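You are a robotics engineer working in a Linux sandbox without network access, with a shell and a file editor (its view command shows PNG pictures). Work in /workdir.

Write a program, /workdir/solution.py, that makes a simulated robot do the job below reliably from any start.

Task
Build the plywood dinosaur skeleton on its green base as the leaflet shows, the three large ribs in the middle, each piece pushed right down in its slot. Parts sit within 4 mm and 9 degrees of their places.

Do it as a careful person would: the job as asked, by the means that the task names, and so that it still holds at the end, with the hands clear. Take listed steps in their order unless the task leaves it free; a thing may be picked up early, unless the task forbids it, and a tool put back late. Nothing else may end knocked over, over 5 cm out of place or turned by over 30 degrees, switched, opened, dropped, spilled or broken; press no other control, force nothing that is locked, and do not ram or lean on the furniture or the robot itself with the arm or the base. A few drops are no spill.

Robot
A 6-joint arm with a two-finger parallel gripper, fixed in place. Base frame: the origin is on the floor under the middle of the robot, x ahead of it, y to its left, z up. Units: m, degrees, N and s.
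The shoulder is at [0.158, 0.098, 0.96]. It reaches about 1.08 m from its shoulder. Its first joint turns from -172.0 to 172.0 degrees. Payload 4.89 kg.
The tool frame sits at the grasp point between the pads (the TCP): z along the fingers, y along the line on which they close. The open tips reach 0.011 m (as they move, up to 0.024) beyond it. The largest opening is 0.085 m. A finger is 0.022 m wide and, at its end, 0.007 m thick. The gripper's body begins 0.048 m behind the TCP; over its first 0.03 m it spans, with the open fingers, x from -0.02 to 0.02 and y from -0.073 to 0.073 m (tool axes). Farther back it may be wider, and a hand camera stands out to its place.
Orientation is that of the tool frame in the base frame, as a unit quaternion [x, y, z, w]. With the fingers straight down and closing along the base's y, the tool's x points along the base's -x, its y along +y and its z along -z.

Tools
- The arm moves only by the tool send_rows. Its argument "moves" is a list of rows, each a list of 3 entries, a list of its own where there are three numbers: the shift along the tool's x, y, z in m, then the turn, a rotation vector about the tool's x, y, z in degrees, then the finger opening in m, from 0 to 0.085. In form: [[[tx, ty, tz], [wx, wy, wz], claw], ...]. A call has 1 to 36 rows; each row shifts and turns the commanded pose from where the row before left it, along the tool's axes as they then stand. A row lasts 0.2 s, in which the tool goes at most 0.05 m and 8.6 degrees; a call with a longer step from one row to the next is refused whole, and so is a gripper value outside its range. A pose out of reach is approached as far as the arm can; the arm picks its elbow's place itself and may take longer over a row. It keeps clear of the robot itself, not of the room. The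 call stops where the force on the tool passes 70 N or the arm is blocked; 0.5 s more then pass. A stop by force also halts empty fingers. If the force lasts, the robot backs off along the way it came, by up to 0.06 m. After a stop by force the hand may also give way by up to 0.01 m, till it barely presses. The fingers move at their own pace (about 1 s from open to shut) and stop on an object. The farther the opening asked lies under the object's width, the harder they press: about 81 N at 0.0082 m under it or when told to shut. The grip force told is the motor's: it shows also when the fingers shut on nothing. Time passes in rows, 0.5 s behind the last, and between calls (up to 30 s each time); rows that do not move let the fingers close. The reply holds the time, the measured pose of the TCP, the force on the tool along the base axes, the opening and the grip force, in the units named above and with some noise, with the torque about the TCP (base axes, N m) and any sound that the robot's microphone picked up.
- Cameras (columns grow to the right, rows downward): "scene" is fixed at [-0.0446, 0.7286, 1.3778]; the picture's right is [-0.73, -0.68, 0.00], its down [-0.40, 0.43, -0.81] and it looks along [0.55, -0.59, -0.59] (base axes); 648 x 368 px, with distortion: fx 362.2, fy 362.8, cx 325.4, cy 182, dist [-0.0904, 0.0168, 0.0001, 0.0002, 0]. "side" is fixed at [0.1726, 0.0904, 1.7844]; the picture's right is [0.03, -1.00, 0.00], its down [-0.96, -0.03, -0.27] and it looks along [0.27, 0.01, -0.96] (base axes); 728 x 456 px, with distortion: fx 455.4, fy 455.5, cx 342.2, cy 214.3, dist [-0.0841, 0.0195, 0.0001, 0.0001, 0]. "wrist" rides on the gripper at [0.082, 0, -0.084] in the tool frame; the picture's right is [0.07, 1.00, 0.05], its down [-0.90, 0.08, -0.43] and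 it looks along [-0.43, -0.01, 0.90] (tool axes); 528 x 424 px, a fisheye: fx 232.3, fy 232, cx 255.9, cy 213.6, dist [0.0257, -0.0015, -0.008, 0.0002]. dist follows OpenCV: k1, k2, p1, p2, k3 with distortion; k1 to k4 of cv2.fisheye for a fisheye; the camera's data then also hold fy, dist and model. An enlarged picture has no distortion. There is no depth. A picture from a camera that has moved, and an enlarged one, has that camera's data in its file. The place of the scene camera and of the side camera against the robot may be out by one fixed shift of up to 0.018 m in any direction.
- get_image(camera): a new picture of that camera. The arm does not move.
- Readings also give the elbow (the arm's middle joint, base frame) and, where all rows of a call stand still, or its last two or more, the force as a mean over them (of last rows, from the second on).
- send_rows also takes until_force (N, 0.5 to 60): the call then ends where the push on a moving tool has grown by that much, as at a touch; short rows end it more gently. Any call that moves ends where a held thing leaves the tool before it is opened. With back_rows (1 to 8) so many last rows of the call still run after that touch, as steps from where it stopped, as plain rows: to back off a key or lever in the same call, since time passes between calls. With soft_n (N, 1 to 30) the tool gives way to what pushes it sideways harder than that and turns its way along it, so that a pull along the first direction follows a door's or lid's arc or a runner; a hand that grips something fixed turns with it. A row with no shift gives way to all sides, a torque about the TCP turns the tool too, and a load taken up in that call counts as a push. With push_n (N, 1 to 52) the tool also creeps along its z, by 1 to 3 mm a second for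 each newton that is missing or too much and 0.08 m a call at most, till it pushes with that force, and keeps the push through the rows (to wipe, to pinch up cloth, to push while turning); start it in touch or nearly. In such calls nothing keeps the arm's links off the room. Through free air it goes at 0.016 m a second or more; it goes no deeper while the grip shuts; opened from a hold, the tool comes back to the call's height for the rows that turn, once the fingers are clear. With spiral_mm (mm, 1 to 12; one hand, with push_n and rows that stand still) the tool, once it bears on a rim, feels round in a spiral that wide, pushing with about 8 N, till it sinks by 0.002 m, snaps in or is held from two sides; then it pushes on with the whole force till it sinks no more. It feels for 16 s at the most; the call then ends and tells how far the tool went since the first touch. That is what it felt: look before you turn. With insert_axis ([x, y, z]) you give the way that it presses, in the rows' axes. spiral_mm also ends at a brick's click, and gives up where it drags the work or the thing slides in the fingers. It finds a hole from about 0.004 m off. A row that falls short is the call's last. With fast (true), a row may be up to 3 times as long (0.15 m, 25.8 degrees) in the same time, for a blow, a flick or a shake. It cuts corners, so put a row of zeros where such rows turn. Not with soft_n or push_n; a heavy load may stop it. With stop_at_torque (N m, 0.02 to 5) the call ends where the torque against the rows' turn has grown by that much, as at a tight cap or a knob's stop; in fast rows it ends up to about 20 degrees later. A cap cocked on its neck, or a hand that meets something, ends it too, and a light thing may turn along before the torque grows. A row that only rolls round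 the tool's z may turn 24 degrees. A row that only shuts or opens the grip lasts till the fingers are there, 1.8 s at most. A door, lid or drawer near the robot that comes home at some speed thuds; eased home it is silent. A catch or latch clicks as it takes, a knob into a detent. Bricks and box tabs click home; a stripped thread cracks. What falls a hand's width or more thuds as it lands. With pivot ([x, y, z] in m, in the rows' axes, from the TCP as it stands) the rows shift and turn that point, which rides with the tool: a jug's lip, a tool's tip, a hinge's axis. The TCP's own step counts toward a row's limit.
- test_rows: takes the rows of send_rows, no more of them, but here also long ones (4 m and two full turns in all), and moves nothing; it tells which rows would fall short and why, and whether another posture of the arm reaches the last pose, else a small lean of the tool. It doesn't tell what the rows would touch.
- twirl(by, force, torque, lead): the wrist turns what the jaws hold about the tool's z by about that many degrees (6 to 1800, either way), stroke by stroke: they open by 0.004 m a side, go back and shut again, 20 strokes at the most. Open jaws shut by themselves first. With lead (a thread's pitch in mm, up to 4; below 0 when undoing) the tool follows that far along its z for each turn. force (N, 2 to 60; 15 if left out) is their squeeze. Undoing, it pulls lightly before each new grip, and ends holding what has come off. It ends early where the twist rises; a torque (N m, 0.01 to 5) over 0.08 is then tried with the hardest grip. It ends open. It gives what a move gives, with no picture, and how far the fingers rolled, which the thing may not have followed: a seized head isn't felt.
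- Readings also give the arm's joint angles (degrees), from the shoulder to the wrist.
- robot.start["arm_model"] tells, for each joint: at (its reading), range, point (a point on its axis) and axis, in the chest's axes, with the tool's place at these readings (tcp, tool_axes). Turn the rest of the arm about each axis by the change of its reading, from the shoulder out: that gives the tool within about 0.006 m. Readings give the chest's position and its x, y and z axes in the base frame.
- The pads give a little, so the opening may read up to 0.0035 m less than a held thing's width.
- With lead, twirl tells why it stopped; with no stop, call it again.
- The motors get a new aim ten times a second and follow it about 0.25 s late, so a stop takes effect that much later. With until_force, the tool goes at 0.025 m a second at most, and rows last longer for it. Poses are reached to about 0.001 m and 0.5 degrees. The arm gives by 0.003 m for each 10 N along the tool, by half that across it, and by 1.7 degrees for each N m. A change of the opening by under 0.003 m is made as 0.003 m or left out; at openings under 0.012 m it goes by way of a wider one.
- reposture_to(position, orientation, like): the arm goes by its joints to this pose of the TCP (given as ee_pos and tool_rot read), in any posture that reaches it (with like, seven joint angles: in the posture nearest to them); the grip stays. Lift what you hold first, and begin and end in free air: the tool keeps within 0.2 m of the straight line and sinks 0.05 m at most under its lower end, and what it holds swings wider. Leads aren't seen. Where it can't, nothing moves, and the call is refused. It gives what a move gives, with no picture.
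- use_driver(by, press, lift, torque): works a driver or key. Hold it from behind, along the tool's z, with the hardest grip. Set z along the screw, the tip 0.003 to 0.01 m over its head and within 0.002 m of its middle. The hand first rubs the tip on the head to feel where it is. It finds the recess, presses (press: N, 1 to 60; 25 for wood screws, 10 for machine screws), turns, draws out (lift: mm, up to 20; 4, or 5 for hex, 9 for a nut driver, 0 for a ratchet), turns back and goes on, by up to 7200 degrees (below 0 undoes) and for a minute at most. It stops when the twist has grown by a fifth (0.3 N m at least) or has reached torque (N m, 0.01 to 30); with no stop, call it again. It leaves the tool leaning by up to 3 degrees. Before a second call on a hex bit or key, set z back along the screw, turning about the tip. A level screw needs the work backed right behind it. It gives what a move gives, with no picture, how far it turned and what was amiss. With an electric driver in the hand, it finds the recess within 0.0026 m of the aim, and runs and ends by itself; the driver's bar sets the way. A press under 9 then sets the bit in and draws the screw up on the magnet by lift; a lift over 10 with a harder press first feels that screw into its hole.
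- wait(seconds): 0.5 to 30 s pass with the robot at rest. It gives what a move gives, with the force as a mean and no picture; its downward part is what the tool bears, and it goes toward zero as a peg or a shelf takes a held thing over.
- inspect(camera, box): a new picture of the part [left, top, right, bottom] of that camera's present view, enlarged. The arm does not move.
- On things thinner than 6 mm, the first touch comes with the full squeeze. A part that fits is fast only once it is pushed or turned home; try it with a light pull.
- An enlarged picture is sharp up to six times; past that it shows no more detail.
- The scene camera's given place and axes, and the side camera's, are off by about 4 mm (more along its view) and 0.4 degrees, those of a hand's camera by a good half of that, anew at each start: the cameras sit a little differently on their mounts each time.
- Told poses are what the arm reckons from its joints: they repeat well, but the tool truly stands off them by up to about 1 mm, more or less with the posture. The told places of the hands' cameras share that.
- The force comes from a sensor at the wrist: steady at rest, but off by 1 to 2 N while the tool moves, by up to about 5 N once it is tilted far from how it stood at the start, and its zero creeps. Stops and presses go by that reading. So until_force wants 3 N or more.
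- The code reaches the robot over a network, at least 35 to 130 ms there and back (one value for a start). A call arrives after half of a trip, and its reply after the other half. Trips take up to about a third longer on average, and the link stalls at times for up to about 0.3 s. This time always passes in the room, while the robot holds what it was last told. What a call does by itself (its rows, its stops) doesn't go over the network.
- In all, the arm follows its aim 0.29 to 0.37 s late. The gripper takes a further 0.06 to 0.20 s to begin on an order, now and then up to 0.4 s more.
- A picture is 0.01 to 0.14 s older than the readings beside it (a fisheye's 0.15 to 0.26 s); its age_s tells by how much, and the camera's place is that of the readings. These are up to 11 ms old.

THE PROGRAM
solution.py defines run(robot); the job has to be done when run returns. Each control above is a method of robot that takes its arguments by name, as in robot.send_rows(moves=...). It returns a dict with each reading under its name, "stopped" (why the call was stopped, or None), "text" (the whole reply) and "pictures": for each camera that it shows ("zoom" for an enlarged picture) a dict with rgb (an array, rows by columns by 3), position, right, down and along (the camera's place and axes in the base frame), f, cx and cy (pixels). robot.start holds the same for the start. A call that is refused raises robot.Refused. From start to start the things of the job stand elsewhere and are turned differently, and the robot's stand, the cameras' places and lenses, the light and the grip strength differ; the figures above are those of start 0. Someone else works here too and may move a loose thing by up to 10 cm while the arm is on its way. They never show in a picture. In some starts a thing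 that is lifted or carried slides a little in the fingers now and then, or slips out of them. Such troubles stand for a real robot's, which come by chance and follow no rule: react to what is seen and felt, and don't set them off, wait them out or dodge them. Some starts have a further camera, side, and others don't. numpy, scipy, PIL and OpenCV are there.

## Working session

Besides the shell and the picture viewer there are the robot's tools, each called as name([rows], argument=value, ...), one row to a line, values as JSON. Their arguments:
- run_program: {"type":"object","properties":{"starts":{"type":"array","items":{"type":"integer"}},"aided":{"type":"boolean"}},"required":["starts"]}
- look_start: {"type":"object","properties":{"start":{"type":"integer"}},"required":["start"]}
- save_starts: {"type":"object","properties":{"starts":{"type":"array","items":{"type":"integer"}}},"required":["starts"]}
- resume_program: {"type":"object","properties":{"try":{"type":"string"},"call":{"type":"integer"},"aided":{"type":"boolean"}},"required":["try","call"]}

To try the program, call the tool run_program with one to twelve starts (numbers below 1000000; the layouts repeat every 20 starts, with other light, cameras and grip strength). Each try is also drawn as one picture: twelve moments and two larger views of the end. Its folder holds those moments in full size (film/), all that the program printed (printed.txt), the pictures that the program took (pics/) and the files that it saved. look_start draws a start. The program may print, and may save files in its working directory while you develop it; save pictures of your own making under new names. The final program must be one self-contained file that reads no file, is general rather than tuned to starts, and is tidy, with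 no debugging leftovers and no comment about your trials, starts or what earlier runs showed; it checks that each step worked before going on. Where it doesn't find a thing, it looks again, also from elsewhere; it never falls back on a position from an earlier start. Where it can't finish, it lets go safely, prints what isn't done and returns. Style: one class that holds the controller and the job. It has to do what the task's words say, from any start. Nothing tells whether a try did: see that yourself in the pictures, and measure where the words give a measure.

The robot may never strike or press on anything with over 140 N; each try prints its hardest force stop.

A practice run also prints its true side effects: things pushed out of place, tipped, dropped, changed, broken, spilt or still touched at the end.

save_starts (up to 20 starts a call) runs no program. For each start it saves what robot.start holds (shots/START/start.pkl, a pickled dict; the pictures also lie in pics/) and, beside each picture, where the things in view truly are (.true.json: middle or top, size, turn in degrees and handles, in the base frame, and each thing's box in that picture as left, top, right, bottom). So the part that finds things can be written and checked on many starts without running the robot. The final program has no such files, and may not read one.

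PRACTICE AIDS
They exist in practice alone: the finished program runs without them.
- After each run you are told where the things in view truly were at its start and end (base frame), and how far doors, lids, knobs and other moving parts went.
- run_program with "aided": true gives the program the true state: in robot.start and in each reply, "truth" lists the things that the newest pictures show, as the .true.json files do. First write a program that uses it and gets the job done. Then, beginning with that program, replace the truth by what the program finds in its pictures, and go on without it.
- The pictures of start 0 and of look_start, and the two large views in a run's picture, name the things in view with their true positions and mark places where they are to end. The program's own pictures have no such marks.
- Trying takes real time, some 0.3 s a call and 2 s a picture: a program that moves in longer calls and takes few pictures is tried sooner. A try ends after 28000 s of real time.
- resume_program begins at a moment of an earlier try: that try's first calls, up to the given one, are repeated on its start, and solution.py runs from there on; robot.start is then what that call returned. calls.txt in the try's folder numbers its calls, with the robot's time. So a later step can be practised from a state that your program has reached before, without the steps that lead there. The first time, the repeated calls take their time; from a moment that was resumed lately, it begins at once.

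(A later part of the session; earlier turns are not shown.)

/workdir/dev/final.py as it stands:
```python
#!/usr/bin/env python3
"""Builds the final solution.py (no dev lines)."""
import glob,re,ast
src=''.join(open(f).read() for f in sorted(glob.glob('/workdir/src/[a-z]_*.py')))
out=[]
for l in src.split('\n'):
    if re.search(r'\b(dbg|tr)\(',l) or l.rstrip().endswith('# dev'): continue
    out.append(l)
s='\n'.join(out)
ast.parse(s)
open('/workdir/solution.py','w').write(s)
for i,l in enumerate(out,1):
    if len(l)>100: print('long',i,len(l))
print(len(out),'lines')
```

View /workdir/dev/a.png

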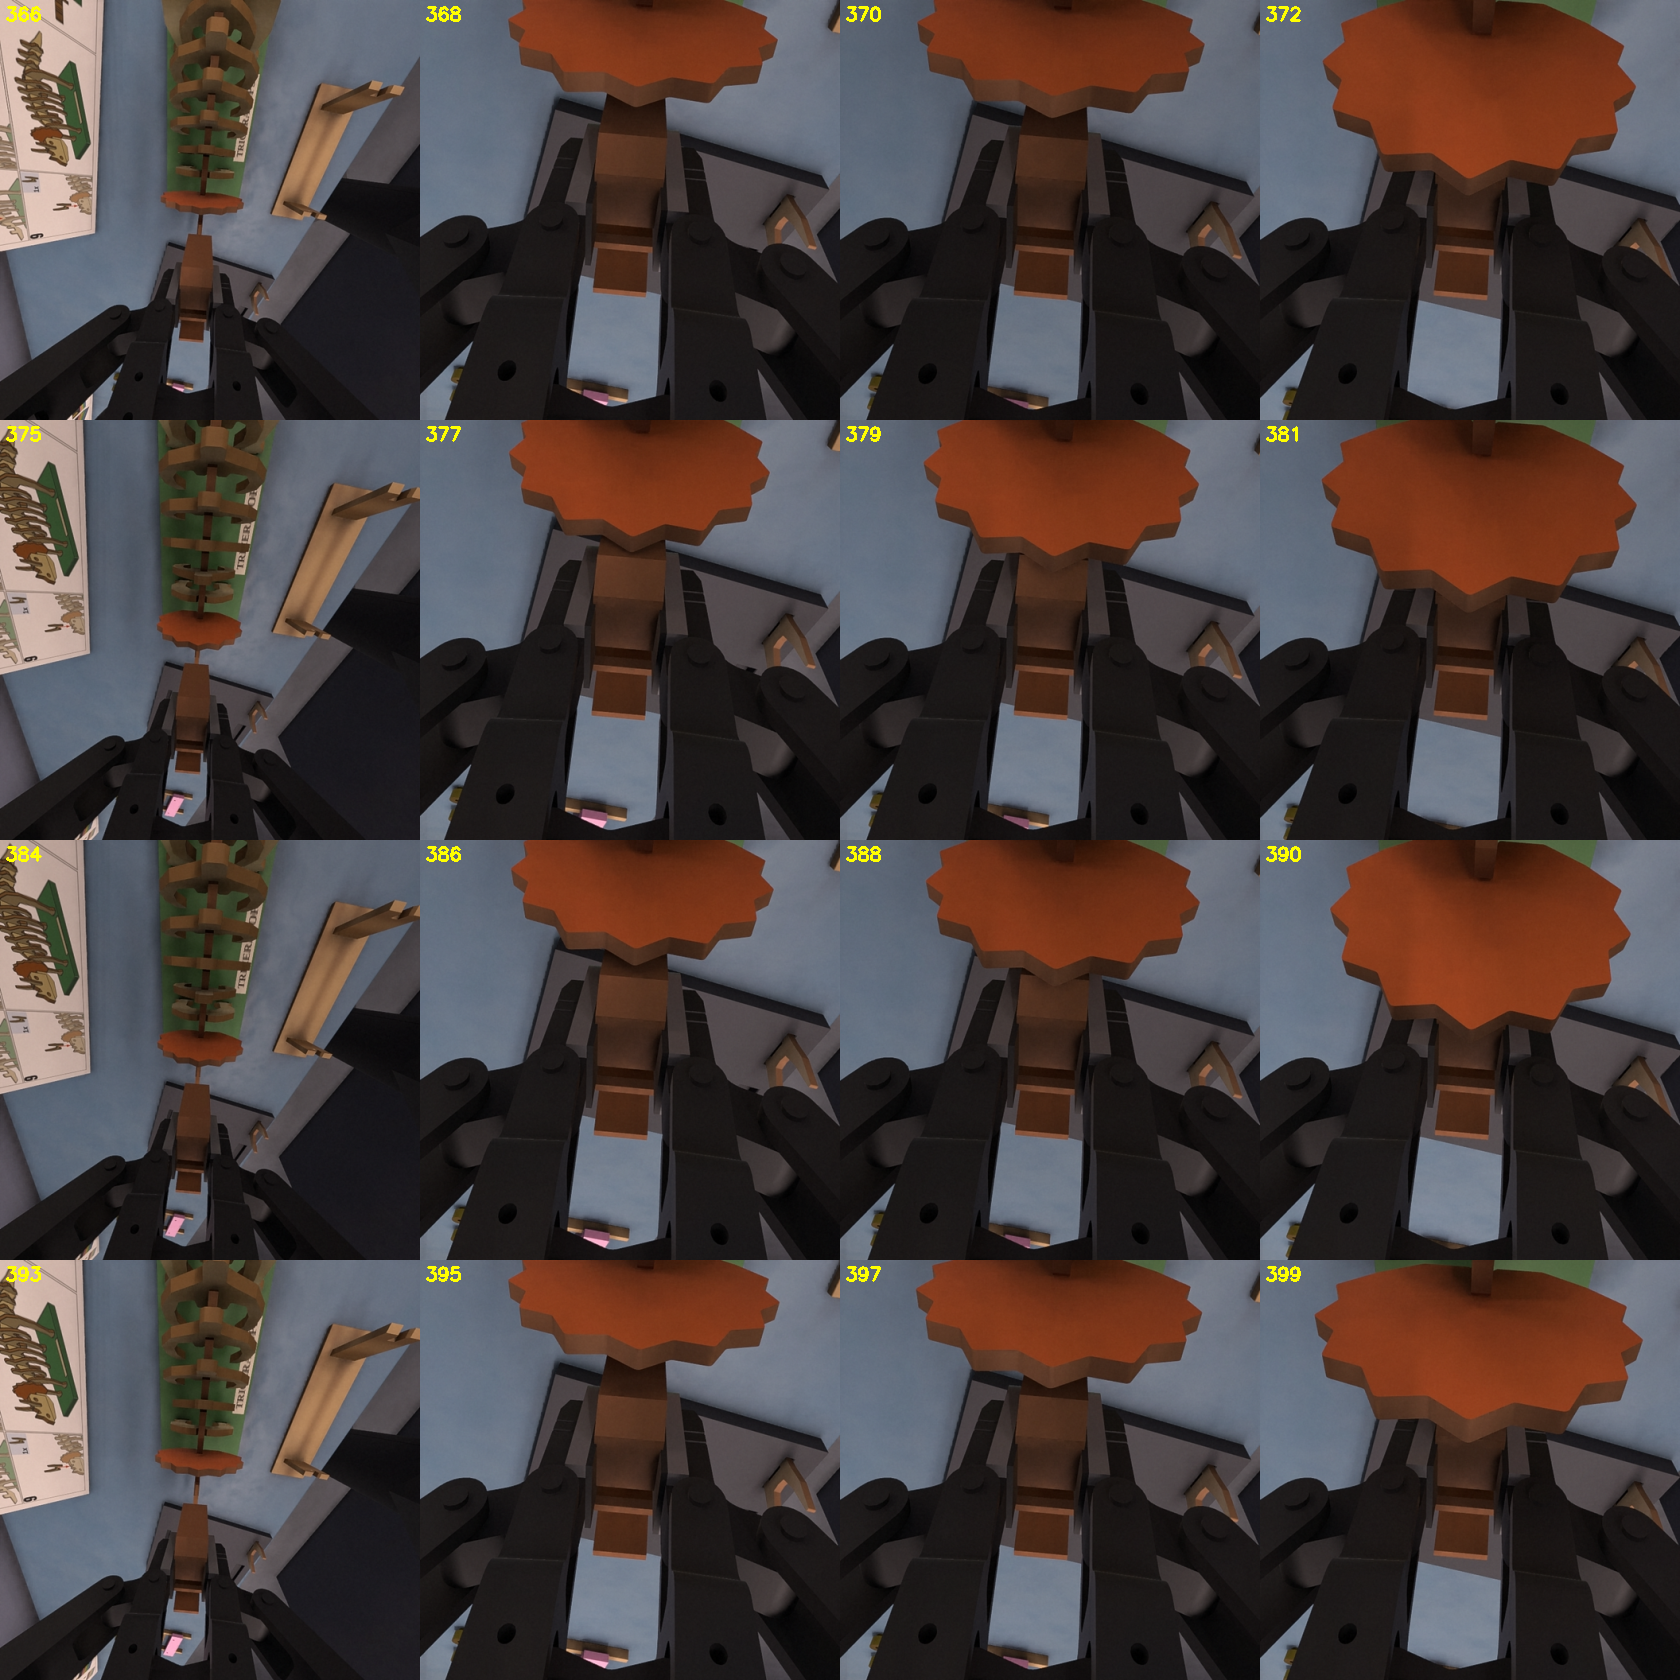

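```bash
cd /workdir && python3 dev/final.py; wc solution.py; sed -n 1,520p solution.py
```

```text
1777 lines
 1776 10150 84459 solution.py
"""Builds the plywood dinosaur skeleton on its green base, in the leaflet's order.

Every piece of the kit is a flat outline with a thickness. These outlines are fitted to the
edges in the hand camera's pictures: in the holder before a piece is gripped, in the fingers
before it is put in, and in the skeleton afterwards.
"""
from contextlib import suppress
from itertools import islice, product
from types import SimpleNamespace

import cv2
import numpy as np
from scipy import fft, ndimage
from scipy.spatial import cKDTree
from scipy.spatial.transform import Rotation

MM = 0.001
DEG = np.pi / 180
UP = np.array([0.0, 0.0, 1.0])
CUBE = np.array(list(product((False, True), repeat=3)))
OPEN = 0.085
APPROACH = 0.035
FOLDED_ARM = 0.175
MOST_LEAN = 57 * DEG

# How far a fit may move a thing: mm along x, y, z, then degrees about them.
ON_TABLE = (2, 2, 0.1, 0.02, 0.02, 1)
IN_HOLDER = (1, 1, 0.2, 1, 1, 1)
IN_SLOT = (0.5, 0.5, 3, 2, 2, 1)

# Where a slot is felt for, in mm along and across the piece from where it is seen.
PROBES = ((0, 0), (0, 0), (0, 1.2), (0, -1.2), (1.5, 0), (-1.5, 0), (0, 2.4), (0, -2.4),
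          (2, 1.2), (2, -1.2), (-2, 1.2), (-2, -1.2), (4, 0), (-4, 0))

# The kit's drawing in mm, as pairs x, z. Its true size is measured by the camera.
# Symmetrical pieces are given by their right half.
HALF_OUTLINES = {
    "small leg frame": """0,77 13,75 21,57.5 22,23.3 15,15.3 15,11 20,11 20,2 21.6,0 32.5,0
        34.2,2.3 34.2,11 40,11 40,15.4 32.3,24.3 38.2,54.7 34.2,83.2 21.2,103.2 12.6,109 5.2,109
        3.25,106 3.25,95""",
    "large leg frame": """0,88.1 21.8,86 30,62.5 30.8,23.3 26.6,15.5 26.6,11 30.8,11 30.8,2.3 32.5,0
        43.5,0 45,2.2 45,11 51,11 51,15.4 45.1,24.2 51,60.5 47,94.2 32,114.1 12,120 5.2,120
        3.25,117 3.25,106""",
    "large rib": """3.25,62 3.25,51 5.2,48 10.7,48 12.9,57.8 24.8,54 30,38.5 30,19.6 24,0 32,0
        40,18.5 40,43.3 28.8,65 7,80 7,94 4,97""",
    "small rib": """3.25,42 3.25,31 5.2,28 10.8,28 12.9,37.5 19.3,33.8 21.1,26.2 21.1,13.6 14.3,0
        23,0 31,12.8 31,29.7 22.4,45 7,60 7,74 4,77""",
    "tail bone": "3.25,14 3.25,3 5.2,0 12,0 13.1,8.1 21,14 21,20 9,26 6,41.1 3.1,44",
    "neck frill": """3.25,14 3.25,3 5.2,0 22,0 36,12 45.7,25 41,34.7 43.7,45.7 35.8,52.7 34.2,63.6
        24.4,66.7 19,76 8.6,74.3 0,80""",
    "horn piece": "9.5,11 9.5,3 11.6,0 17.8,0 20,17.2 24,34.8 22,57 19,57 14,35.2 8,22",
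}
OUTLINES = {
    "skull": """-44,0 44,0 38,17.2 27,27 23.1,46.2 20,46.2 15,31 6.2,34.3 -0.8,45.1 -4,45.4
        -5.75,43 -5.75,36 -12.25,36 -12.25,43 -14,45.8 -36,47 -44,40""",
    "backbone": """-190,4 -188,0 -166,6 -147.5,14 -136.5,14 -124,26 -112.5,26 -100,35 -88,35
        -71.2,45 -69.25,48 -69.25,59 -62.75,59 -62.75,48 -60.8,45 -49.5,49 -38.5,49 -22,50 5.5,49
        16.5,46 27.5,46 38.5,41 49.5,41 60.8,34 62.75,37 62.75,48 69.25,48 69.25,37 71.2,34
        86.5,26 97.5,26 104,20 122,13 172,20 188,32 140,32 140,53 122,53 122,32 104,32 102,52
        97.2,54 95.25,51 95.25,40 88.75,40 88.75,51 86.8,54 71.5,62 60.5,62 49.2,69 47.25,66
        47.25,55 40.75,55 40.75,66 38.8,69 27.2,74 25.25,71 25.25,60 18.75,60 18.75,71 16.8,74
        5.2,77 3.25,74 3.25,63 -3.25,63 -3.25,74 -5.2,77 -16.8,78 -18.75,75 -18.75,64 -25.25,64
        -25.25,75 -27.2,78 -38.8,77 -40.75,74 -40.75,63 -47.25,63 -47.25,74 -49.2,77 -60.5,73
        -71.5,73 -88.8,63 -90.75,60 -90.75,49 -97.25,49 -97.25,60 -99.2,63 -112.8,50 -114.75,47
        -114.75,38 -121.25,38 -121.25,47 -123.2,50 -136.8,38 -138.75,35 -138.75,26 -145.25,26
        -145.25,35 -147.2,38 -168,20""",
}

BASE = (250, 120, 16)
PLY, SKULL_THICKNESS = 6, 18.5

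# How the kit is laid out: boxes of each holder (size, place, tint), then its pieces (kind, place).
HOLDERS = {
    "rib holder": (
        [((200, 230, 16), (0, 0, 0), "black")],
        [("large rib", (-48, 30, 6)), ("large rib", (48, 30, 6)), ("large rib", (0, 90, 6)),
         ("small rib", (-48, -30, 6)), ("small rib", (48, -30, 6)), ("tail bone", (-66, -90, 6)),
         ("tail bone", (0, -90, 6)), ("tail bone", (66, -90, 6))]),
    "leg holder": (
        [((200, 230, 16), (0, 0, 0), "black")],
        [("small leg frame", (0, 30, 6)), ("large leg frame", (0, 90, 6)),
         ("neck frill", (0, -30, 6)), ("horn piece", (62, -90, 6))]),
    "backbone holder": (
        [((180, 56, 8), (0, 0, 0), "wood"), ((6, 36, 75), (66, 0, 8), "wood"),
         ((6, 36, 75), (-66, 0, 8), "wood")],
        [("backbone", (0, 0, 12))]),
    "table": ([], [("skull", (0, 0, 0))]),
}

# The leaflet's steps: the piece, its x and z on the base, and its turn in degrees.
STEPS = (
    ("small leg frame", 66, 5, 90),
    ("large leg frame", -66, 5, 90),
    ("backbone", 0, 52, 0),
    ("large rib", 22, 50, 90),
    ("large rib", 0, 53, 90),
    ("large rib", -22, 54, 90),
    ("small rib", 44, 65, 90),
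    ("small rib", -44, 73, 90),
    ("tail bone", -94, 87, 90),
    ("tail bone", -118, 76, 90),
    ("tail bone", -142, 64, 90),
    ("neck frill", 92, 78, 90),
    ("skull", 149.8, 84, 0),
    ("horn piece", 141.2, 109, 90),
)

# For each piece: x, z of the finger tips on it, its width if it is taken by its edges and not
# by its faces, and how far it slides from the first possible touch down into its seat.
GRIPS = {
    "small leg frame": ((0, 83), None, 11),
    "large leg frame": ((0, 94), None, 11),
    "backbone": ((0, 51), None, 28),
    "large rib": ((0, 81.5), 14, 28),
    "small rib": ((0, 61.5), 14, 28),
    "tail bone": ((0, 12.5), 42, 28),
    "neck frill": ((0, 54), None, 28),
    "skull": ((-18, 15), None, 21),
    "horn piece": ((0, 26), 48, 22),
}

# The leaflet's stand seen from its side, in widths of the leaflet.
LEAFLET = ((0, 0), (0.47, 0), (0.31, 0.64))


def frame(position=(0, 0, 0), yaw=0.0):
    """An upright pose, as a 4 x 4 matrix."""
    (x, y, z), cos, sin = position, np.cos(yaw), np.sin(yaw)
    return np.array([[cos, -sin, 0, x], [sin, cos, 0, y], [0, 0, 1, z], [0, 0, 0, 1]])


def nudge(step):
    """The pose for a shift followed by a rotation vector."""
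    pose = np.eye(4)
    pose[:3, :3] = cv2.Rodrigues(np.array(step[3:6], float))[0]
    pose[:3, 3] = step[:3]
    return pose


def shifted(pose, shift):
    return frame(shift) @ pose


def about(point, step):
    """A nudge that turns about the given point."""
    return frame(point) @ nudge(step) @ frame(-np.asarray(point))


def transform(pose, points):
    return np.asarray(points) @ pose[:3, :3].T + pose[:3, 3]


def transform_each(poses, points):
    return points @ poses[:, :3, :3].transpose(0, 2, 1) + poses[:, None, :3, 3]


def nudges(point, steps):
    """A pose for each of many steps, all turning about the given point."""
    poses = np.tile(np.eye(4), (len(steps), 1, 1))
    poses[:, :3, :3] = Rotation.from_rotvec(steps[:, 3:]).as_matrix()
    poses[:, :3, 3] = steps[:, :3] + point - poses[:, :3, :3] @ point
    return poses


def axes_at(position, x, z):
    pose = frame(position)
    pose[:3, :3] = np.array([x, np.cross(z, x), z]).T
    return pose


def inverse(pose):
    return np.linalg.inv(pose)


def yaw_of(pose):
    return np.arctan2(pose[1, 0], pose[0, 0])


def turn_between(first, second):
    """The rotation vector from one pose to another, in the first one's axes."""
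    return Rotation.from_matrix(first[:3, :3].T @ second[:3, :3]).as_rotvec()


def length(vectors):
    return np.linalg.norm(vectors, axis=-1)


def unit(vectors):
    return vectors / np.maximum(length(vectors), 1e-12)[..., None]


def grid(*axes):
    return np.stack(np.meshgrid(*axes, indexing="ij"), -1)


def outline_of(kind):
    text = HALF_OUTLINES.get(kind) or OUTLINES[kind]
    points = np.array([pair.split(",") for pair in text.split()], float)
    if kind in HALF_OUTLINES:
        points = np.vstack([points, points[points[:, 0] > 0][::-1] * [-1, 1]])
    return points


def prism(outline, thickness, pose, tint=None):
    """A body with an anticlockwise outline in its x, z plane and a thickness along its y."""
    count = len(outline)
    corners = np.insert(outline, 1, 0, axis=1)
    following = np.roll(corners, -1, axis=0)
    rims = unit(np.cross([0, 1, 0], following - corners))
    face = np.tile([0.0, 1.0, 0.0], (count, 1))
    half = face * thickness / 2
    body = SimpleNamespace(
        outline=outline, thickness=thickness, pose=pose, tint=tint,
        low=(corners - half).min(0), high=(corners + half).max(0),
        middle=(corners.min(0) + corners.max(0)) / 2,
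        starts=np.vstack([corners + half, corners - half, corners - half]),
        ends=np.vstack([following + half, following - half, corners + half]),
        first_faces=np.vstack([face, -face, np.roll(rims, 1, axis=0)]),
        second_faces=np.vstack([rims, rims, rims]))
    if tint:
        body.skin = skin(body, {"wood": 3, "white": 12}.get(tint, 6) * MM)
    return body


def block(size, pose, tint=None):
    """A box that stands on its origin."""
    x, y, z = size
    return prism(np.array([[-x / 2, 0], [x / 2, 0], [x / 2, z], [-x / 2, z]]), y, pose, tint)


def changed(thing, **changes):
    return SimpleNamespace(**{**vars(thing), **changes})


def posed(thing, pose):
    return changed(thing, pose=pose)


def moved(bodies, motion):
    return [posed(body, motion @ body.pose) for body in bodies]


def inside(outline, points):
    """Which points of the plane lie within an outline."""
    a, b = outline, np.roll(outline, -1, axis=0)
    x, z = points[:, :1], points[:, 1:]
    spans = (a[:, 1] > z) != (b[:, 1] > z)
    slope = (b[:, 0] - a[:, 0]) / np.where(a[:, 1] == b[:, 1], 1, b[:, 1] - a[:, 1])
    return (spans & (x < a[:, 0] + (z - a[:, 1]) * slope)).sum(1) % 2 == 1


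def cross2(a, b):
    return a[..., 0] * b[..., 1] - a[..., 1] * b[..., 0]


def blocked(starts, ends, bodies):
    """Which of the straight lines from starts to ends pass through one of the bodies."""
    hit = np.zeros(len(starts), bool)
    for body in bodies:
        back = inverse(body.pose)
        origin = transform(back, starts)
        way = transform(back, ends) - origin + 1e-12
        low, high = (body.low - origin) / way, (body.high - origin) / way
        enter = np.maximum(np.minimum(low, high).max(1), 0)
        leave = np.minimum(np.maximum(low, high).min(1), 1)
        near = np.flatnonzero((enter < leave) & ~hit)
        if body.outline is None:
            hit[near] = True
        elif len(near):
            first = (origin + way * enter[:, None])[near, ::2]
            span = (way * (leave - enter)[:, None])[near, None, ::2]
            sides = np.roll(body.outline, -1, axis=0) - body.outline
            gap = body.outline - first[:, None]
            divisor = cross2(span, sides) + 1e-30
            s, t = cross2(gap, sides) / divisor, cross2(gap, span) / divisor
            crossing = ((s > 0) & (s < 1) & (t > 0) & (t < 1)).any(1)
            hit[near] = crossing | inside(body.outline, first)
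    return hit


def view_of(picture, correction=np.eye(4), screens=(), paper=0.0):
    """A picture with its lens, its pose, the bodies that hide a part of it, and its tints."""
    pose = np.eye(4)
    axes = np.array([picture["right"], picture["down"], picture["along"]]).T
    pose[:3, :3] = Rotation.from_matrix(axes).as_matrix()
    pose[:3, 3] = picture["position"]
    rgb = cv2.GaussianBlur(np.asarray(picture["rgb"], np.float32), (0, 0), 0.7)
    red, green, blue = np.moveaxis(np.log(rgb + 10), 2, 0)
    light = (red + green + blue) / 3
    warmth = red - 0.35 * green - 0.65 * blue - paper
    return SimpleNamespace(
        rgb=rgb, pose=pose @ correction, screens=list(screens),
        tints={"wood": warmth, "white": light, "black": warmth - light,
               "green": np.minimum(green - (red + blue) / 2, 2 * (green - red))},
        focal=np.array([picture["f"], picture.get("fy", picture["f"])]),
        centre=np.array([picture["cx"], picture["cy"]]) - 0.5,
        size=np.array(rgb.shape[1::-1]),
        dist=picture.get("dist"), fisheye=picture.get("model") == "fisheye")


def project(view, points, pose=None):
    """Pixels of points, seen from the view's own pose or from another one."""
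    local = transform(inverse(view.pose if pose is None else pose), points)
    flat, depth, k = local[..., :2], local[..., 2:], view.dist
    if view.fisheye:
        radius = length(flat)[..., None] + 1e-12
        angle = np.minimum(np.arctan2(radius, depth), 1.5)
        flat = flat / radius * angle * np.polyval([k[3], k[2], k[1], k[0], 1], angle ** 2)
    else:
        flat = flat / np.maximum(depth, 1e-3)
        if k is not None:
            square = np.minimum((flat ** 2).sum(-1, keepdims=True), 2)
            flat = flat * np.polyval([k[4], k[1], k[0], 1], square)
    return flat * view.focal + view.centre


def rays_of(view, pixels):
    """The directions in which the view sees these pixels."""
    flat = (np.reshape(pixels, (-1, 1, 2)) - view.centre) / view.focal
    undistort = cv2.fisheye.undistortPoints if view.fisheye else cv2.undistortPoints
    local = np.insert(undistort(flat, np.eye(3), view.dist)[:, 0], 2, 1, axis=1)
    return unit(local) @ view.pose[:3, :3].T


def in_picture(view, pixels, margin=2):
    within = ((pixels > margin) & (pixels < view.size - 1 - margin)).all(-1)
    if view.fisheye:
        within &= length(pixels - view.centre) < 0.48 * view.size[0] - margin
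    return within


def sample(image, pixels):
    """The image's values at any array of pixels."""
    flat = np.asarray(pixels, np.float32).reshape(-1, 2)
    padded = np.pad(flat, ((0, 1024 - len(flat) % 1024), (0, 0))).reshape(-1, 1024, 2)
    values = cv2.remap(image, padded, None, cv2.INTER_LINEAR, borderMode=cv2.BORDER_REPLICATE)
    channels = image.shape[2:]
    return values.reshape(-1, *channels)[:len(flat)].reshape(pixels.shape[:-1] + channels)


def pixels_per_metre(view, body):
    middle = transform(body.pose, body.middle)
    return view.focal[0] / length(middle - view.pose[:3, 3])


def edge_points(view, body, bodies, spacing=5):
    """Points on the edges of a body that the view shows, with outward normals in the picture."""
    eye = view.pose[:3, 3]
    scale = pixels_per_metre(view, body)
    counts = np.maximum(length(body.ends - body.starts) * scale / spacing, 1).astype(int)
    edge = np.repeat(np.arange(len(counts)), counts)
    share = (np.arange(len(edge)) - (np.cumsum(counts) - counts)[edge] + 1) / (counts[edge] + 1)
    along = (body.ends - body.starts)[edge]
    local = body.starts[edge] + share[:, None] * along
    first, second = body.first_faces[edge], body.second_faces[edge]
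    sight = unit(transform(inverse(body.pose), eye) - local)
    facing = np.array([(first * sight).sum(1), (second * sight).sum(1)]) > 0
    outer = facing[0] != facing[1]
    keep = outer | (facing[0] & ((first * second).sum(1) < np.cos(14 * DEG)))
    local, along, outer = local[keep], unit(along[keep]), outer[keep]
    outward = unit(first + second)[keep]
    points = transform(body.pose, local)
    beside = transform(body.pose, local + 0.1 * MM * outward)
    pixels = project(view, points)
    stretch = project(view, transform(body.pose, local + 0.1 * MM * along)) - pixels
    normals = unit(stretch)[:, ::-1] * [1, -1]
    normals *= np.where((normals * (project(view, beside) - pixels)).sum(1) < 0, -1, 1)[:, None]
    seen = in_picture(view, pixels, 4) & (length(stretch) > 0.02 * MM * scale)
    seen[seen] = ~blocked(beside[seen], eye, bodies + view.screens)
    alike = [other for other in bodies if other.tint == body.tint]
    clear = outer & seen
    clear[clear] = ~blocked(beside[clear], 2 * beside[clear] - eye, alike)
    return SimpleNamespace(local=local[seen], pixels=pixels[seen], normals=normals[seen],
                           clear=clear[seen], scale=scale)


def find_edges(image, pixels, normals, reach, least):
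    """How far along each normal the image has an edge, and whether it has one at all.

    In an image of one channel, only an edge at which the value falls counts.
    """
    reach = int(np.ceil(reach))
    steps = np.arange(-reach - 2, reach + 3)
    line = pixels[:, None] + steps[:, None] * normals[:, None]
    across = normals[:, None, ::-1] * [1.3, -1.3]
    profile = sum(sample(image, line + side * across) for side in (-1, 0, 1)) / 3
    slope = profile[:, :-2] - profile[:, 2:]
    if image.ndim == 3:
        slope = length(slope)
    before, here, after = slope[:, :-2], slope[:, 1:-1], slope[:, 2:]
    peaks = (here >= before) & (here > after) & (here > least)
    merit = peaks * np.sqrt(np.abs(here)) * np.exp(-(steps[2:-2] / reach) ** 2)
    best = np.arange(len(pixels)), merit.argmax(1)
    bend = np.minimum(before[best] - 2 * here[best] + after[best], -1e-6)
    found = peaks[best]
    return found * (best[1] - reach + 0.5 * (before[best] - after[best]) / bend), found


def match_edges(view, body, bodies, reach):
    """Pairs points on a body's edges with edges in the picture.

    From afar only the outer edges are used, by the body's colour; close by, all of them.
    """
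    edges = edge_points(view, body, bodies)
    pixels, normals = edges.pixels, edges.normals
    span = max(reach * edges.scale, 2)
    if reach > 0.9 * MM:
        offsets, found = find_edges(view.tints[body.tint], pixels, normals, span, 0.07)
        found &= edges.clear
    else:
        offsets, found = find_edges(view.rgb, pixels, normals, span, 7)
        a, b = cKDTree(pixels).query_pairs(5, output_type="ndarray").T
        gap = np.abs(((pixels[a] - pixels[b]) * normals[a]).sum(1))
        crowded = (np.abs((normals[a] * normals[b]).sum(1)) > 0.9) & (gap > 0.7) & (gap < 3.5)
        found[a[crowded]] = found[b[crowded]] = False
    targets = pixels + offsets[:, None] * normals
    return edges.local[found], targets[found], normals[found], span


def fit(views, bodies, place, spread, others=(), reaches=(4, 2, 1, 0.6, 0.4)):
    """Least squares fit of bodies to the edges in the views.

    place(x) gives the poses of the bodies and of the cameras, spread tells how far from zero
    each x may be, and reaches how far (mm) edges are sought in each round.
    """
    spread = np.asarray(spread, float)
    x = np.zeros(len(spread))
    for reach in reaches:
        poses, cameras = place(x * spread)
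        now = [posed(body, pose) for body, pose in zip(bodies, poses)]
        matches = [(i, j, *match_edges(posed(view, cameras[i]), body, now + list(others),
                                       reach * MM))
                   for i, view in enumerate(views) for j, body in enumerate(now)]

        def misses(x):
            poses, cameras = place(x * spread)
            return np.concatenate([
                ((project(views[i], transform(poses[j], local), cameras[i]) - targets)
                 * normals).sum(1) for i, j, local, targets, normals, _ in matches])

        spans = np.concatenate([np.full(len(match[2]), match[5]) for match in matches])
        miss = misses(x)
        slopes = np.array([(misses(x + 1e-3 * step) - miss) / 1e-3 for step in np.eye(len(x))]).T
        for tighten in (0.7, 0.5, 0.35, 0.25, 0.2, 0.15):
            width = np.maximum(spans * tighten, 0.5)
            weighted = slopes.T / (1 + (miss / width) ** 2) ** 2
            x = x - np.linalg.solve(weighted @ slopes + np.eye(len(x)), weighted @ miss + x)
            miss = misses(x)
    return x * spread


def agreement(views, bodies, others=(), doubt=10):
    """The share of the bodies' outer edges that the views show where the poses put them.

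    It tends to a half where there are fewer edge points to check than doubt.
    """
    hits = []
    for view in views:
        for body in bodies:
            edges = edge_points(view, body, [*bodies, *others])
            span = 0.6 * MM * edges.scale + 1
            offsets, found = find_edges(view.tints[body.tint], edges.pixels, edges.normals,
                                        span, 0.06)
            hits.extend((found & (np.abs(offsets) < span))[edges.clear])
    return (np.sum(hits) + doubt / 2) / (len(hits) + doubt)


def green_patches(view):
    """Green things taken for the base, the likeliest first: the pose that its size suggests."""
    red, green, blue = np.moveaxis(np.log(cv2.GaussianBlur(view.rgb, (0, 0), 1) + 10), 2, 0)
    greenness = np.minimum(green - red - np.median(green - red) + 0.1,
                           green - blue - np.median(green - blue))
    mask = cv2.morphologyEx((greenness > 0.25).astype(np.uint8), cv2.MORPH_OPEN, np.ones((3, 3)))
    labels, count = ndimage.label(mask)
    merits = ndimage.sum(greenness ** 2, labels, np.arange(1, count + 1))
    poses = []
    for index in np.argsort(-merits)[:3]:
        hull = cv2.convexHull(np.argwhere(labels == index + 1)[:, ::-1].astype(np.float32))
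        rays = rays_of(view, hull)
        if len(hull) > 3 and rays[:, 2].max() < -0.1:
            (x, y), (a, b), angle = cv2.minAreaRect(np.float32(rays[:, :2] / -rays[:, 2:]))
            drop = np.sqrt(BASE[0] * BASE[1] / (a * b)) * MM
            poses.append(frame(view.pose[:3, 3] + drop * np.array([x, y, -1]),
                               (angle + 90 * (b > a)) * DEG))
    return poses


def meeting_point(lines):
    """The point nearest to lines that are each given by two points."""
    across = [np.eye(3) - np.outer(unit(b - a), unit(b - a)) for a, b in lines]
    return np.linalg.solve(sum(across), sum(m @ a for m, (a, _) in zip(across, lines)))


def corners_of(body, margin=0.0):
    return transform(body.pose, np.where(CUBE, body.high + margin, body.low - margin))


def lowest(bodies):
    return min(corners_of(body)[:, 2].min() for body in bodies)


def middle_of(body):
    return transform(body.pose, body.middle)


def is_near(body, pose, distance, angle):
    return (length(middle_of(body) - transform(pose, body.middle)) < distance
            and length(turn_between(body.pose, pose)) < angle)


def tip_reach(opening):
    """How far the finger tips stand out beyond the TCP."""
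    return np.interp(opening, [0, 0.02, 0.04, 0.06, 0.085], [23.7, 23.4, 21.7, 18.3, 11]) * MM


def backed_off(tool):
    """The pose from which the hand comes to a grip, and to which it leaves it."""
    return tool @ frame(-APPROACH * UP)
```

```bash
cd /workdir && sed -n 930,1410p solution.py
```

```text
    pixels = project(view, transform_each(tool @ poses, edges.local))
    image = np.log(view.rgb + 10)
    rise = sample(image, pixels + 1.2 * edges.normals) - sample(image, pixels - 1.2 * edges.normals)
    telling = (pixels * edges.normals).sum(-1).std(0) > 0.4 * MM * edges.scale
    merit = np.tanh(length(rise) / 0.15)[:, telling].sum(1) / (telling.sum() + 10)
    play = 0.1 if grip.by_faces else 1
    best = fitted(poses[np.argmax(merit - np.abs(slides) @ [0.004, 0.04, 0.008])],
                  (0.3, 0.3, 0.5, play, 0.5 * MM / lever / DEG, play), (0.9, 0.6, 0.4))

    # A piece that is held by its edges may also have tipped in its own plane.
    if not grip.by_faces and best[0] < 0.7:
        for tilt, rise in product((0, -7, 7), (0, -4, 4)):
            tipped = fitted(about(pad, [0, 0, rise * MM, tilt * DEG, 0, 0]) @ in_hand,
                            (0.2, 1, 3, 5, 3, 1), (4, 2, 1, 0.6, 0.4))
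            if tipped[0] > max(best[0] + 0.1, 0.75):
                best = tipped
    return best[1]


class SkeletonBuilder:
    """The arm's controller and the job."""

    def __init__(self, robot):
        self.robot = robot
        self.reading = robot.start
        self.aim = self.tool
        self.opening = OPEN
        model = robot.start["arm_model"]
        joints = np.array(model["point"])
        self.pivot = joints[0] + robot.start["chest position"]
        self.sidestep = (joints[5] - joints[0]) @ model["axis"][1]
        links = length(np.cross(np.diff(joints, axis=0), model["axis"][1]))
        self.arm_length = links[2] + links[3] - 3 * MM
        self.wrist_length = abs((joints[6] - joints[5]) @ model["axis"][5])
        self.hand_length = (model["tcp"] - joints[5]) @ model["axis"][6]
        self.lens = view_of(robot.start["pictures"]["wrist"])
        self.mount = inverse(self.tool) @ self.lens.pose
        self.correction = np.eye(4)
        self.paper = 0.0
        self.mm = MM
        self.site = self.table = self.base = self.leaflet = None
        self.kit, self.built = [], []
        self.held = self.grip = self.in_hand = None

    # The arm

    @property
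    def tool(self):
        """The tool's measured pose."""
        pose = frame(self.reading["ee_pos"])
        pose[:3, :3] = Rotation.from_quat(self.reading["tool_rot"]).as_matrix()
        return pose

    def wrist(self, position, along):
        """The wrist's pose for a tool that points along a direction. Its x leads to the forearm."""
        centre = position - self.hand_length * along
        x, y, _ = centre - self.pivot
        swing = np.arctan2(y, x) - np.arcsin(min(self.sidestep / np.hypot(x, y), 1))
        hinge = np.array([-np.sin(swing), np.cos(swing), 0])
        inward = unit(np.cross(hinge, along))
        return axes_at(centre, inward, np.cross(inward, hinge))

    def hand(self, position, twist=0.0, along=-UP):
        """The tool's pose with the last joint turned from the middle of its range by twist."""
        return axes_at(position, self.wrist(position, along)[:3, 0], along) @ frame(yaw=-twist)

    def twist(self, pose):
        return yaw_of(inverse(pose) @ self.hand(pose[:3, 3], along=pose[:3, 2]))

    def arm_boxes(self, pose, opening, margin=0.0):
        spans = [((-45, 150), (-45, 55), (-50, 50)), ((50, 150), (-180, 0), (-50, 50))]
        return (hand_boxes(pose, opening, margin)
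                + boxes_at(self.wrist(pose[:3, 3], pose[:3, 2]), spans, margin))

    def within_reach(self, pose):
        """The pose, shifted toward or away from the robot as far as the arm needs it to be."""
        wrist = self.wrist(pose[:3, 3], pose[:3, 2])
        outward = np.cross(wrist[:3, 1], UP)
        end = transform(wrist, [self.wrist_length, 0, 0]) - self.pivot
        stretch = np.clip(end @ outward, FOLDED_ARM, np.sqrt(self.arm_length ** 2 - end[2] ** 2))
        return shifted(pose, (stretch - end @ outward) * outward)

    def rows_through(self, poses, step=0.04, turn_step=8 * DEG):
        """Rows that lead through the poses in straight lines, as far as the arm reaches."""
        way = [self.aim]
        for here, pose in zip([self.aim, *poses], poses):
            shift, turn = (pose - here)[:3, 3], turn_between(here, pose)
            count = int(max(length(shift) / step, length(turn) / turn_step)) + 1
            way += [self.within_reach(shifted(here, shift * part) @ nudge([0, 0, 0, *turn * part]))
                    for part in np.arange(1, count + 1) / count]
        return [[(inverse(a) @ b)[:3, 3].round(8).tolist(),
                 (turn_between(a, b) / DEG).round(6).tolist(), float(self.opening)]
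                for a, b in zip(way, way[1:])]

    def move(self, *poses, step=0.04, rest=0, **options):
        """Moves through the poses, then rests for some rows. Tells whether it went all the way."""
        rows = self.rows_through(poses + poses[-1:] * rest, step)
        for first in range(0, len(rows), 36):
            self.reading = self.robot.send_rows(moves=rows[first:first + 36], **options)
            arrived = not self.reading["stopped"] and "out of reach" not in self.reading["text"]
            if not arrived:
                break

        # The next rows start from the commanded pose, which lies close to the measured one.
        tool = self.tool
        goal = self.within_reach(poses[-1]) if arrived else tool
        self.aim = (shifted(tool, np.clip((goal - tool)[:3, 3], -0.5 * MM, 0.5 * MM))
                    @ nudge([0, 0, 0, *np.clip(turn_between(tool, goal), -0.004, 0.004)]))
        if self.held and ("left the tool" in self.reading["text"]
                          or self.reading["grip_width"] < PLY * self.mm / 3):
            self.held.pose, self.held = tool @ self.in_hand, None
            raise InterruptedError("a piece slipped out of the fingers")
        return arrived

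    def set_opening(self, opening):
        self.opening = opening
        self.move(self.aim, rest=1)

    # Room to move

    def bodies(self, *without):
        """All that is known to stand on the table."""
        known = [self.leaflet] + [body for body in self.kit if body.known]
        return [body for body in known if not any(body is other for other in (None, *without))]

    def load(self, pose=None):
        """The held piece, with the tool where it is or at another pose."""
        return posed(self.held, (self.tool if pose is None else pose) @ self.in_hand)

    def slabs(self):
        """The table, the wall behind the leaflet, and the boxes among the bodies."""
        wall = block((1, 4, 2), self.leaflet.pose @ frame([self.leaflet.high[0] + 0.52, 0, 0]))
        return [self.table, wall] + [body for body in self.bodies() if len(body.outline) == 4]

    def obstacles(self, *without):
        """Points on the bodies. Those of slabs lie a little low, as finger tips may skim them."""
        return np.vstack([np.zeros((0, 3))] + [
            transform(body.pose, body.skin) - 2 * MM * UP * (len(body.outline) == 4)
            for body in self.bodies(*without)])

    def is_roomy(self, pose, points, margin):
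        """Whether the arm and what it holds keep a margin from the points."""
        boxes = self.arm_boxes(pose, max(self.reading["grip_width"], self.opening))
        if self.held:
            boxes.append(self.load(pose))
        points = points[points[:, 2] > lowest(boxes) - margin]
        return all(distances(box, points).min(initial=1) > margin for box in boxes)

    def raised(self, pose):
        """A pose above the given one at which the hand and its load are over the whole kit."""
        boxes = hand_boxes(pose, self.opening)
        if self.held:
            boxes.append(self.load(pose))
        top = max((corners_of(body)[:, 2].max() for body in self.bodies(self.leaflet)), default=0)
        top = max(top, self.site[2, 3] + 126 * self.mm)
        pose, points = shifted(pose, max(top + 0.018 - lowest(boxes), 0) * UP), self.obstacles()
        while not self.is_roomy(pose, points, 0.015):
            pose = shifted(pose, 0.01 * UP)
        return pose

    def crossing(self, start, goal, height, count):
        """Poses on the way from a start to a goal, no lower than a height."""
        ends = [[*pose[:2, 3], max(pose[2, 3], height), *pose[:3, 2], self.twist(pose)]
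                for pose in (start, goal)]
        return [self.hand(x[:3], x[6], unit(x[3:6])) for x in np.linspace(*ends, count)]

    def travel(self, goal, detour=True):
        """Goes up, across above all that stands on the table, and down to a pose.

        Where the arm cannot follow that way, it goes over the middle of the site instead.
        """
        height, points = goal[2, 3], self.obstacles()
        while not all(self.is_roomy(pose, points, 0.012)
                      for pose in self.crossing(self.aim, goal, height, 16)):
            height += 0.01
        if self.move(*self.crossing(self.aim, goal, height, 5), goal, rest=2):
            return True
        return (detour and self.site is not None
                and self.travel(self.raised(self.hand(self.site[:3, 3])), False)
                and self.travel(goal, False))

    def can_reach(self, pose):
        """Whether the arm gets to a pose from above."""
        if any((self.within_reach(end) - end).any() for end in (pose, backed_off(pose))):
            return False
        way = [*self.crossing(self.aim, shifted(pose, 0.12 * UP), 0, 5), pose]
        rows = self.rows_through(way, 0.2, 40 * DEG)
        return pose[2, 2] < -0.99 or "fall short" not in self.robot.test_rows(moves=rows)["text"]

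    # Looking

    def wrist_view(self, picture):
        hand = hand_boxes(self.tool, self.reading["grip_width"], 1 * MM)
        return view_of(picture, self.correction, hand[:-1], self.paper)

    def past_load(self, view):
        """The view with the held piece among the things that hide a part of it."""
        return changed(view, screens=[*view.screens, self.load()]) if self.held else view

    def glance(self):
        """The hand camera's whole picture."""
        picture = self.robot.get_image(camera="wrist")["pictures"]["wrist"]
        return self.past_load(self.wrist_view(picture))

    def close_up(self, points):
        """An enlarged picture of these points from the hand camera."""
        size = self.lens.size
        pixels = project(self.lens, points, self.tool @ self.mount @ self.correction)
        middle = np.clip((pixels.min(0) + pixels.max(0)) / 2, 40, size - 40)
        half = np.maximum(np.ptp(pixels, axis=0) / 2, size / 12)
        box = [int(v) for v in (*np.maximum(middle - half, 0), *np.minimum(middle + half, size))]
        return self.wrist_view(self.robot.inspect(camera="wrist", box=box)["pictures"]["zoom"])

    def sight(self, piece, margin):
        """A close-up of an upright piece that shows its face."""
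        poses = [self.raised(axes_at(middle_of(piece), side * unit(piece.pose[:3, 1] * [1, 1, 0]),
                                     -UP)) for side in (1, -1)]
        self.travel(min(poses, key=lambda pose: abs(self.twist(pose))))
        return self.close_up(corners_of(piece, margin))

    def circle(self, point, look):
        """Views of a point from three sides, for which the hand stays near the kit."""
        views = []
        local = transform(inverse(self.site), point)
        point = transform(self.site, np.clip(local, [-0.25, -0.58, 0], [0.2, 0.58, 0]))
        twists = np.array([-120, 0, 120]) * DEG
        for twist in twists[::-1] if self.twist(self.aim) > 0 else twists:
            self.travel(self.raised(self.hand(point, twist) @ frame([0.04, 0, 0])))
            views.append(look())
        return views

    # Finding the kit

    def site_at(self, point):
        """A frame at a point, with its x leading away from the robot."""
        return frame(point, np.arctan2(*(point - self.pivot)[1::-1]))

    def measure_base(self, guess):
        """Measures the base, the kit's size and how the hand camera truly sits."""
        site = self.site_at(np.append(guess[:2], self.robot.start["ee_pos"][2]))
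        views, lines = [], []
        for side in (-0.1, 0.1):
            place = transform(site, [-0.06, side, 0])
            self.travel(self.hand(place))
            view = self.glance()
            patches = green_patches(view)
            if not patches:
                return False
            lines.append((view.pose[:3, 3], patches[0][:3, 3]))
            views.append(self.close_up(corners_of(block(np.array(BASE) * MM, patches[0]), 0.015)))
        top = meeting_point(lines)
        scale = length(top - lines[1][0]) / length(lines[1][1] - lines[1][0])
        base = block(np.array(BASE) * scale * MM, frame(top - 12 * MM * UP, yaw_of(patches[0])),
                     "green")
        above = top + 0.14 * UP
        for twist in (-100, 100, 0):
            self.travel(self.hand(above, twist * DEG))
            views.append(self.close_up(corners_of(base, 0.015)))

        def place(x):
            return ([base.pose @ nudge(x[:6]) @ np.diag([1 + x[6]] * 3 + [1])],
                    [view.pose @ nudge(x[7:]) for view in views])

        spread = [0.02, 0.02, 0.02, 0.001, 0.001, 0.1, 0.08, *[0.003] * 3, *[0.004] * 3]
        x = fit(views, [base], place, spread, reaches=(15, 10, 6, 3, 3, 1.5, 1.5, 0.8, 0.8, 0.8))
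        (pose,), cameras = place(x)
        views = [posed(view, camera) for view, camera in zip(views, cameras)]
        if agreement(views, [posed(base, pose)]) < 0.6:
            return False
        self.mm = scale * (1 + x[6]) * MM
        base = block(np.array(BASE) * self.mm, frame(pose[:3, 3], yaw_of(pose)), "green")
        slots = np.array([[66, 24, 16], [66, -24, 16], [-66, 41, 16], [-66, -41, 16]]) * self.mm
        base.pose = min((base.pose, base.pose @ frame(yaw=np.pi)), key=lambda pose: sum(
            sample(view.tints["white"], project(view, transform(pose, slots))).sum()
            for view in views))

        # Pictures cannot tell the camera's place along the tool, but a touch on the base can.
        axis = views[-1].pose[:3, :3].T @ UP
        top = transform(base.pose, base.high * UP) + tip_reach(0) * UP
        self.opening = 0.0
        self.move(self.hand(top + 0.02 * UP), rest=4)
        touched = not self.move(shifted(self.aim, -0.04 * UP), step=0.002, until_force=4)
        error = self.tool[2, 3] - top[2]
        self.opening = OPEN
        self.move(shifted(self.aim, 0.15 * UP))
        self.correction = nudge(x[7:]) @ frame(error * axis)
        self.base = posed(base, shifted(base.pose, error * UP))
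        self.site = self.site_at(self.base.pose[:3, 3])
        return touched

    def find_base(self):
        for camera in ("scene", "side", "wrist"):
            if camera in self.robot.start["pictures"]:
                picture = self.robot.get_image(camera=camera)["pictures"][camera]
                for patch in green_patches(view_of(picture))[:1]:
                    if self.measure_base(patch[:3, 3]):
                        return
        raise RuntimeError("the green base was not found")

    def draw_kit(self):
        """Draws the kit to size, each holder standing at the table's height over the origin."""
        def add(body, kind, group):
            vars(body).update(kind=kind, group=group, drawn=body.pose, known=False)
            self.kit.append(body)

        floor = frame(self.site[2, 3] * UP)
        self.table = block((4, 4, 0.1), shifted(floor, -0.1 * UP))
        add(self.base, "base", "skeleton")
        self.base.drawn, self.base.known = floor, True
        for name, (boxes, pieces) in HOLDERS.items():
            for size, place, tint in boxes:
                pose = shifted(floor, np.array(place) * self.mm)
                add(block(np.array(size) * self.mm, pose, tint), name, name)
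            for kind, place in pieces:
                pose = shifted(floor, np.array(place) * self.mm)
                thickness = SKULL_THICKNESS if kind == "skull" else PLY
                piece = prism(outline_of(kind) * self.mm, thickness * self.mm, pose, "wood")
                add(piece, kind, name)

    def members(self, name):
        return [body for body in self.kit if body.group == name]

    def overview(self, offset):
        """Whole pictures of the table from its near side and from its far side."""
        views = []
        row = np.linspace(-0.42, 0.42, 5) + offset
        for x, twist, sides in ((0.03, 150, row), (-0.11, 0, row[::-1])):
            for y in sides:
                place = transform(self.site, [x, y, 0.24])
                self.travel(self.raised(self.hand(place, twist * DEG)))
                views.append(self.glance())
        change = paper_tint(views)
        self.paper += change
        for view in views:
            view.tints["wood"] -= change
        return views

    def survey(self, names, offset=0.0):
        """Looks over the whole table for groups that stand as they are drawn."""
        views = self.overview(offset)
        self.leaflet = find_leaflet(views, self.site) or self.leaflet
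        for body in self.kit:
            body.known &= body.group not in names
        tint = "green" if "skeleton" in names else "wood"
        heights = np.arange(20, 95, 10) if tint == "wood" else np.array([15])
        points = transform(self.site, grid(np.arange(-130, 120) * 3 * MM,
                                           np.arange(-225, 225) * 3 * MM, heights * self.mm))
        solid = carve(views, [cv2.dilate(likeness(view, tint), None) for view in views], points)
        for name in names:
            group, others = self.members(name), self.bodies()
            filled = solid > 0.05
            for body in self.bodies(self.leaflet):
                solid[filled] *= distances(body, points[filled]) > 8 * MM
            marks = [body for body in group if body.tint == tint]
            merit, pose = best_upright(views, group, marks, solid, points, others)
            if merit > 0.55:
                for body in group:
                    body.pose, body.known = pose @ body.drawn, True

    def align(self, views, bodies, spread, least, reaches=(4, 2, 1, 0.6, 0.4), start=np.eye(4)):
        """Moves bodies, as one, onto their edges if the views agree well enough with that."""
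        others = self.bodies(*bodies)
        motion = fit_together(views, moved(bodies, start), spread, others, reaches) @ start
        if agreement(views, moved(bodies, motion), others) < least:
            return False
        for body in bodies:
            body.pose = motion @ body.pose
        return True

    def follow(self, views, name, least=0.6):
        """Aligns a holder or the base, with its pieces, even if it was shoved by a few cm."""
        group = self.members(name)
        if self.align(views, group, ON_TABLE, 0.8):
            return True
        shove = fit_together(views, group[:1], (20, 20, 0.1, 0.02, 0.02, 8), self.bodies(*group),
                             (30, 20, 12, 7, 4))
        return (self.align(views, group, ON_TABLE, 0.7, start=shove)
                or self.align(views, group, ON_TABLE, least))

    def sightings(self, piece):
        """Where a lost piece may be: close-ups, a cloud of points, and the bodies around it."""
        def on_table(point):
            return np.append(point[:2], self.site[2, 3])

        last, radius = on_table(middle_of(piece)), length(piece.high - piece.low) / 2 + 0.03
        centres = list(transform(self.site, [[0, y, 0] for y in (-0.6, -0.3, 0, 0.3, 0.6)]))
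        centres.sort(key=lambda centre: length(centre - last))
        for centre in [last] * (piece.pose is not piece.drawn) + centres:
            views = self.circle(centre, self.glance)
            for name in {body.group for body in self.bodies(self.leaflet)
                         if length(middle_of(body) - centre) < 0.25} - {"loose"}:
                self.follow(views, name, 0.7)
            for hint in stray_wood(views, self.bodies(), centre)[:4]:
                spot = hint.mean(0)
                views = self.circle(spot, lambda: self.close_up(widened(hint, 0.05)))
                cloud = np.vstack([hint, *stray_wood(views, self.bodies(), on_table(spot))])
                yield views, cloud[length(cloud - spot) < radius], self.bodies()

        # On the wooden holder, a piece stands out by its shade alone.
        plate = self.members("backbone holder")[0]
        views = self.circle(middle_of(plate), lambda: self.close_up(corners_of(plate, 0.03)))
        for view in views:
            blank_out(view, plate)
        others = [*self.bodies(plate), changed(plate, tint="black")]
        for cloud in stray_wood(views, others, on_table(middle_of(plate)))[:4]:
            yield views, cloud, others

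    def search(self, piece):
        """Finds a piece that may lie in any way, beginning where it last was."""
        piece.known, piece.group = False, "loose"
        self.opening = OPEN
        for views, cloud, others in self.sightings(piece):
            merit, pose = best_pose(views, piece, cloud, others)
            if merit > 0.68:
                piece.pose, piece.known = pose, True
                return
        raise RuntimeError(f"the {piece.kind} was not found")

    def locate(self, piece):
        """Makes sure where a piece is, and looks for it if it is not where it was."""
        if piece.group in HOLDERS:
            for offset in (0.05, -0.08, None):
                if piece.known:
                    view = self.sight(piece, 0.04)
                    if self.follow([view], piece.group):
                        if self.align([view], [piece], IN_HOLDER, 0.55, (1, 0.6)):
                            return
                        break
                if offset:
                    self.survey([piece.group], offset)
        elif piece.known and piece.pose[2, 2] > 0.99:
            if self.align([self.sight(piece, 0.015)], [piece], IN_SLOT, 0.45):
                return
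        self.search(piece)

    # Choosing a grip

    def seats(self, kind, x, z, turn):
        """The places of a piece in the skeleton: two if it may face either way."""
        # Beyond the legs the backbone gives way, and a deep push would lever it out of them.
        push, force, leeway = (4, 12, 6) if abs(x) < 70 else (1.5, 6, 3)
        pauses = (8 * MM, 5 * MM) if abs(x) > 100 else ()
        return [SimpleNamespace(host=self.base, depth=GRIPS[kind][2] * self.mm, pauses=pauses,
                                local=frame(np.array([x, 0, z]) * self.mm, (turn + flip) * DEG),
                                push=push * MM, pace=3 * MM, force=force, leeway=leeway * MM)
                for flip in ((0, 180) if kind in HALF_OUTLINES else (0,))]

    def free_places(self, piece, rests):
        """Places for a piece in these attitudes: on the table among the kit, then on a holder."""
        points = self.obstacles(piece)
        supports = [(self.site[2, 3], points[points[:, 2] < self.site[2, 3] + 0.01])]
        supports += [(corners_of(body)[:, 2].max(), corners_of(body))
                     for body in self.bodies() if body.tint == "black"]
        places = []
        for level, extent in supports:
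            hull = cv2.convexHull(np.float32(extent[:, :2]))[:, 0]
            crowd = cKDTree(points[points[:, 2] > level, :2])
            spots = grid(*map(np.arange, hull.min(0), hull.max(0), (0.01, 0.01))).reshape(-1, 2)
            chosen = []
            for spot in spots[np.argsort(-crowd.query(spots)[0])]:
                if (len(chosen) < 16 and cv2.pointPolygonTest(hull, spot.tolist(), True) > 0.045
                        and all(length(spot - other) > 0.035 for other in chosen)):
                    chosen.append(spot)
            for spot, rest, yaw in product(chosen, rests, range(0, 360, 15)):
                rest = rest @ frame(-piece.middle)
                height = level - transform(rest, piece.starts)[:, 2].min()
                pose = frame([*spot, height], yaw * DEG) @ rest
                if crowd.query(transform(pose, piece.skin[::7])[:, :2])[0].min() > 0.012:
                    places.append(SimpleNamespace(
                        host=self.table, depth=0.0, local=inverse(self.table.pose) @ pose,
                        pauses=(), push=6 * MM, pace=1 * MM, force=5, leeway=6 * MM))
        return places

    def can_enter(self, tool, opening, width, points):
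        """Whether the open hand can come along its axis to a pose, and shut to a width there."""
        if -tool[2, 2] < np.cos(MOST_LEAN) or abs(self.twist(tool)) > 166 * DEG:
            return False
        arm = self.arm_boxes(tool, opening, 1.2 * MM)
        corners = np.vstack([corners_of(box) for box in hand_boxes(tool, width) + arm[-2:]])
        return not (any(distances(slab, corners).min() < -1.5 * MM for slab in self.slabs())
                    or any(in_the_way(points, arm, -APPROACH * tool[:3, 2], UP)))
```

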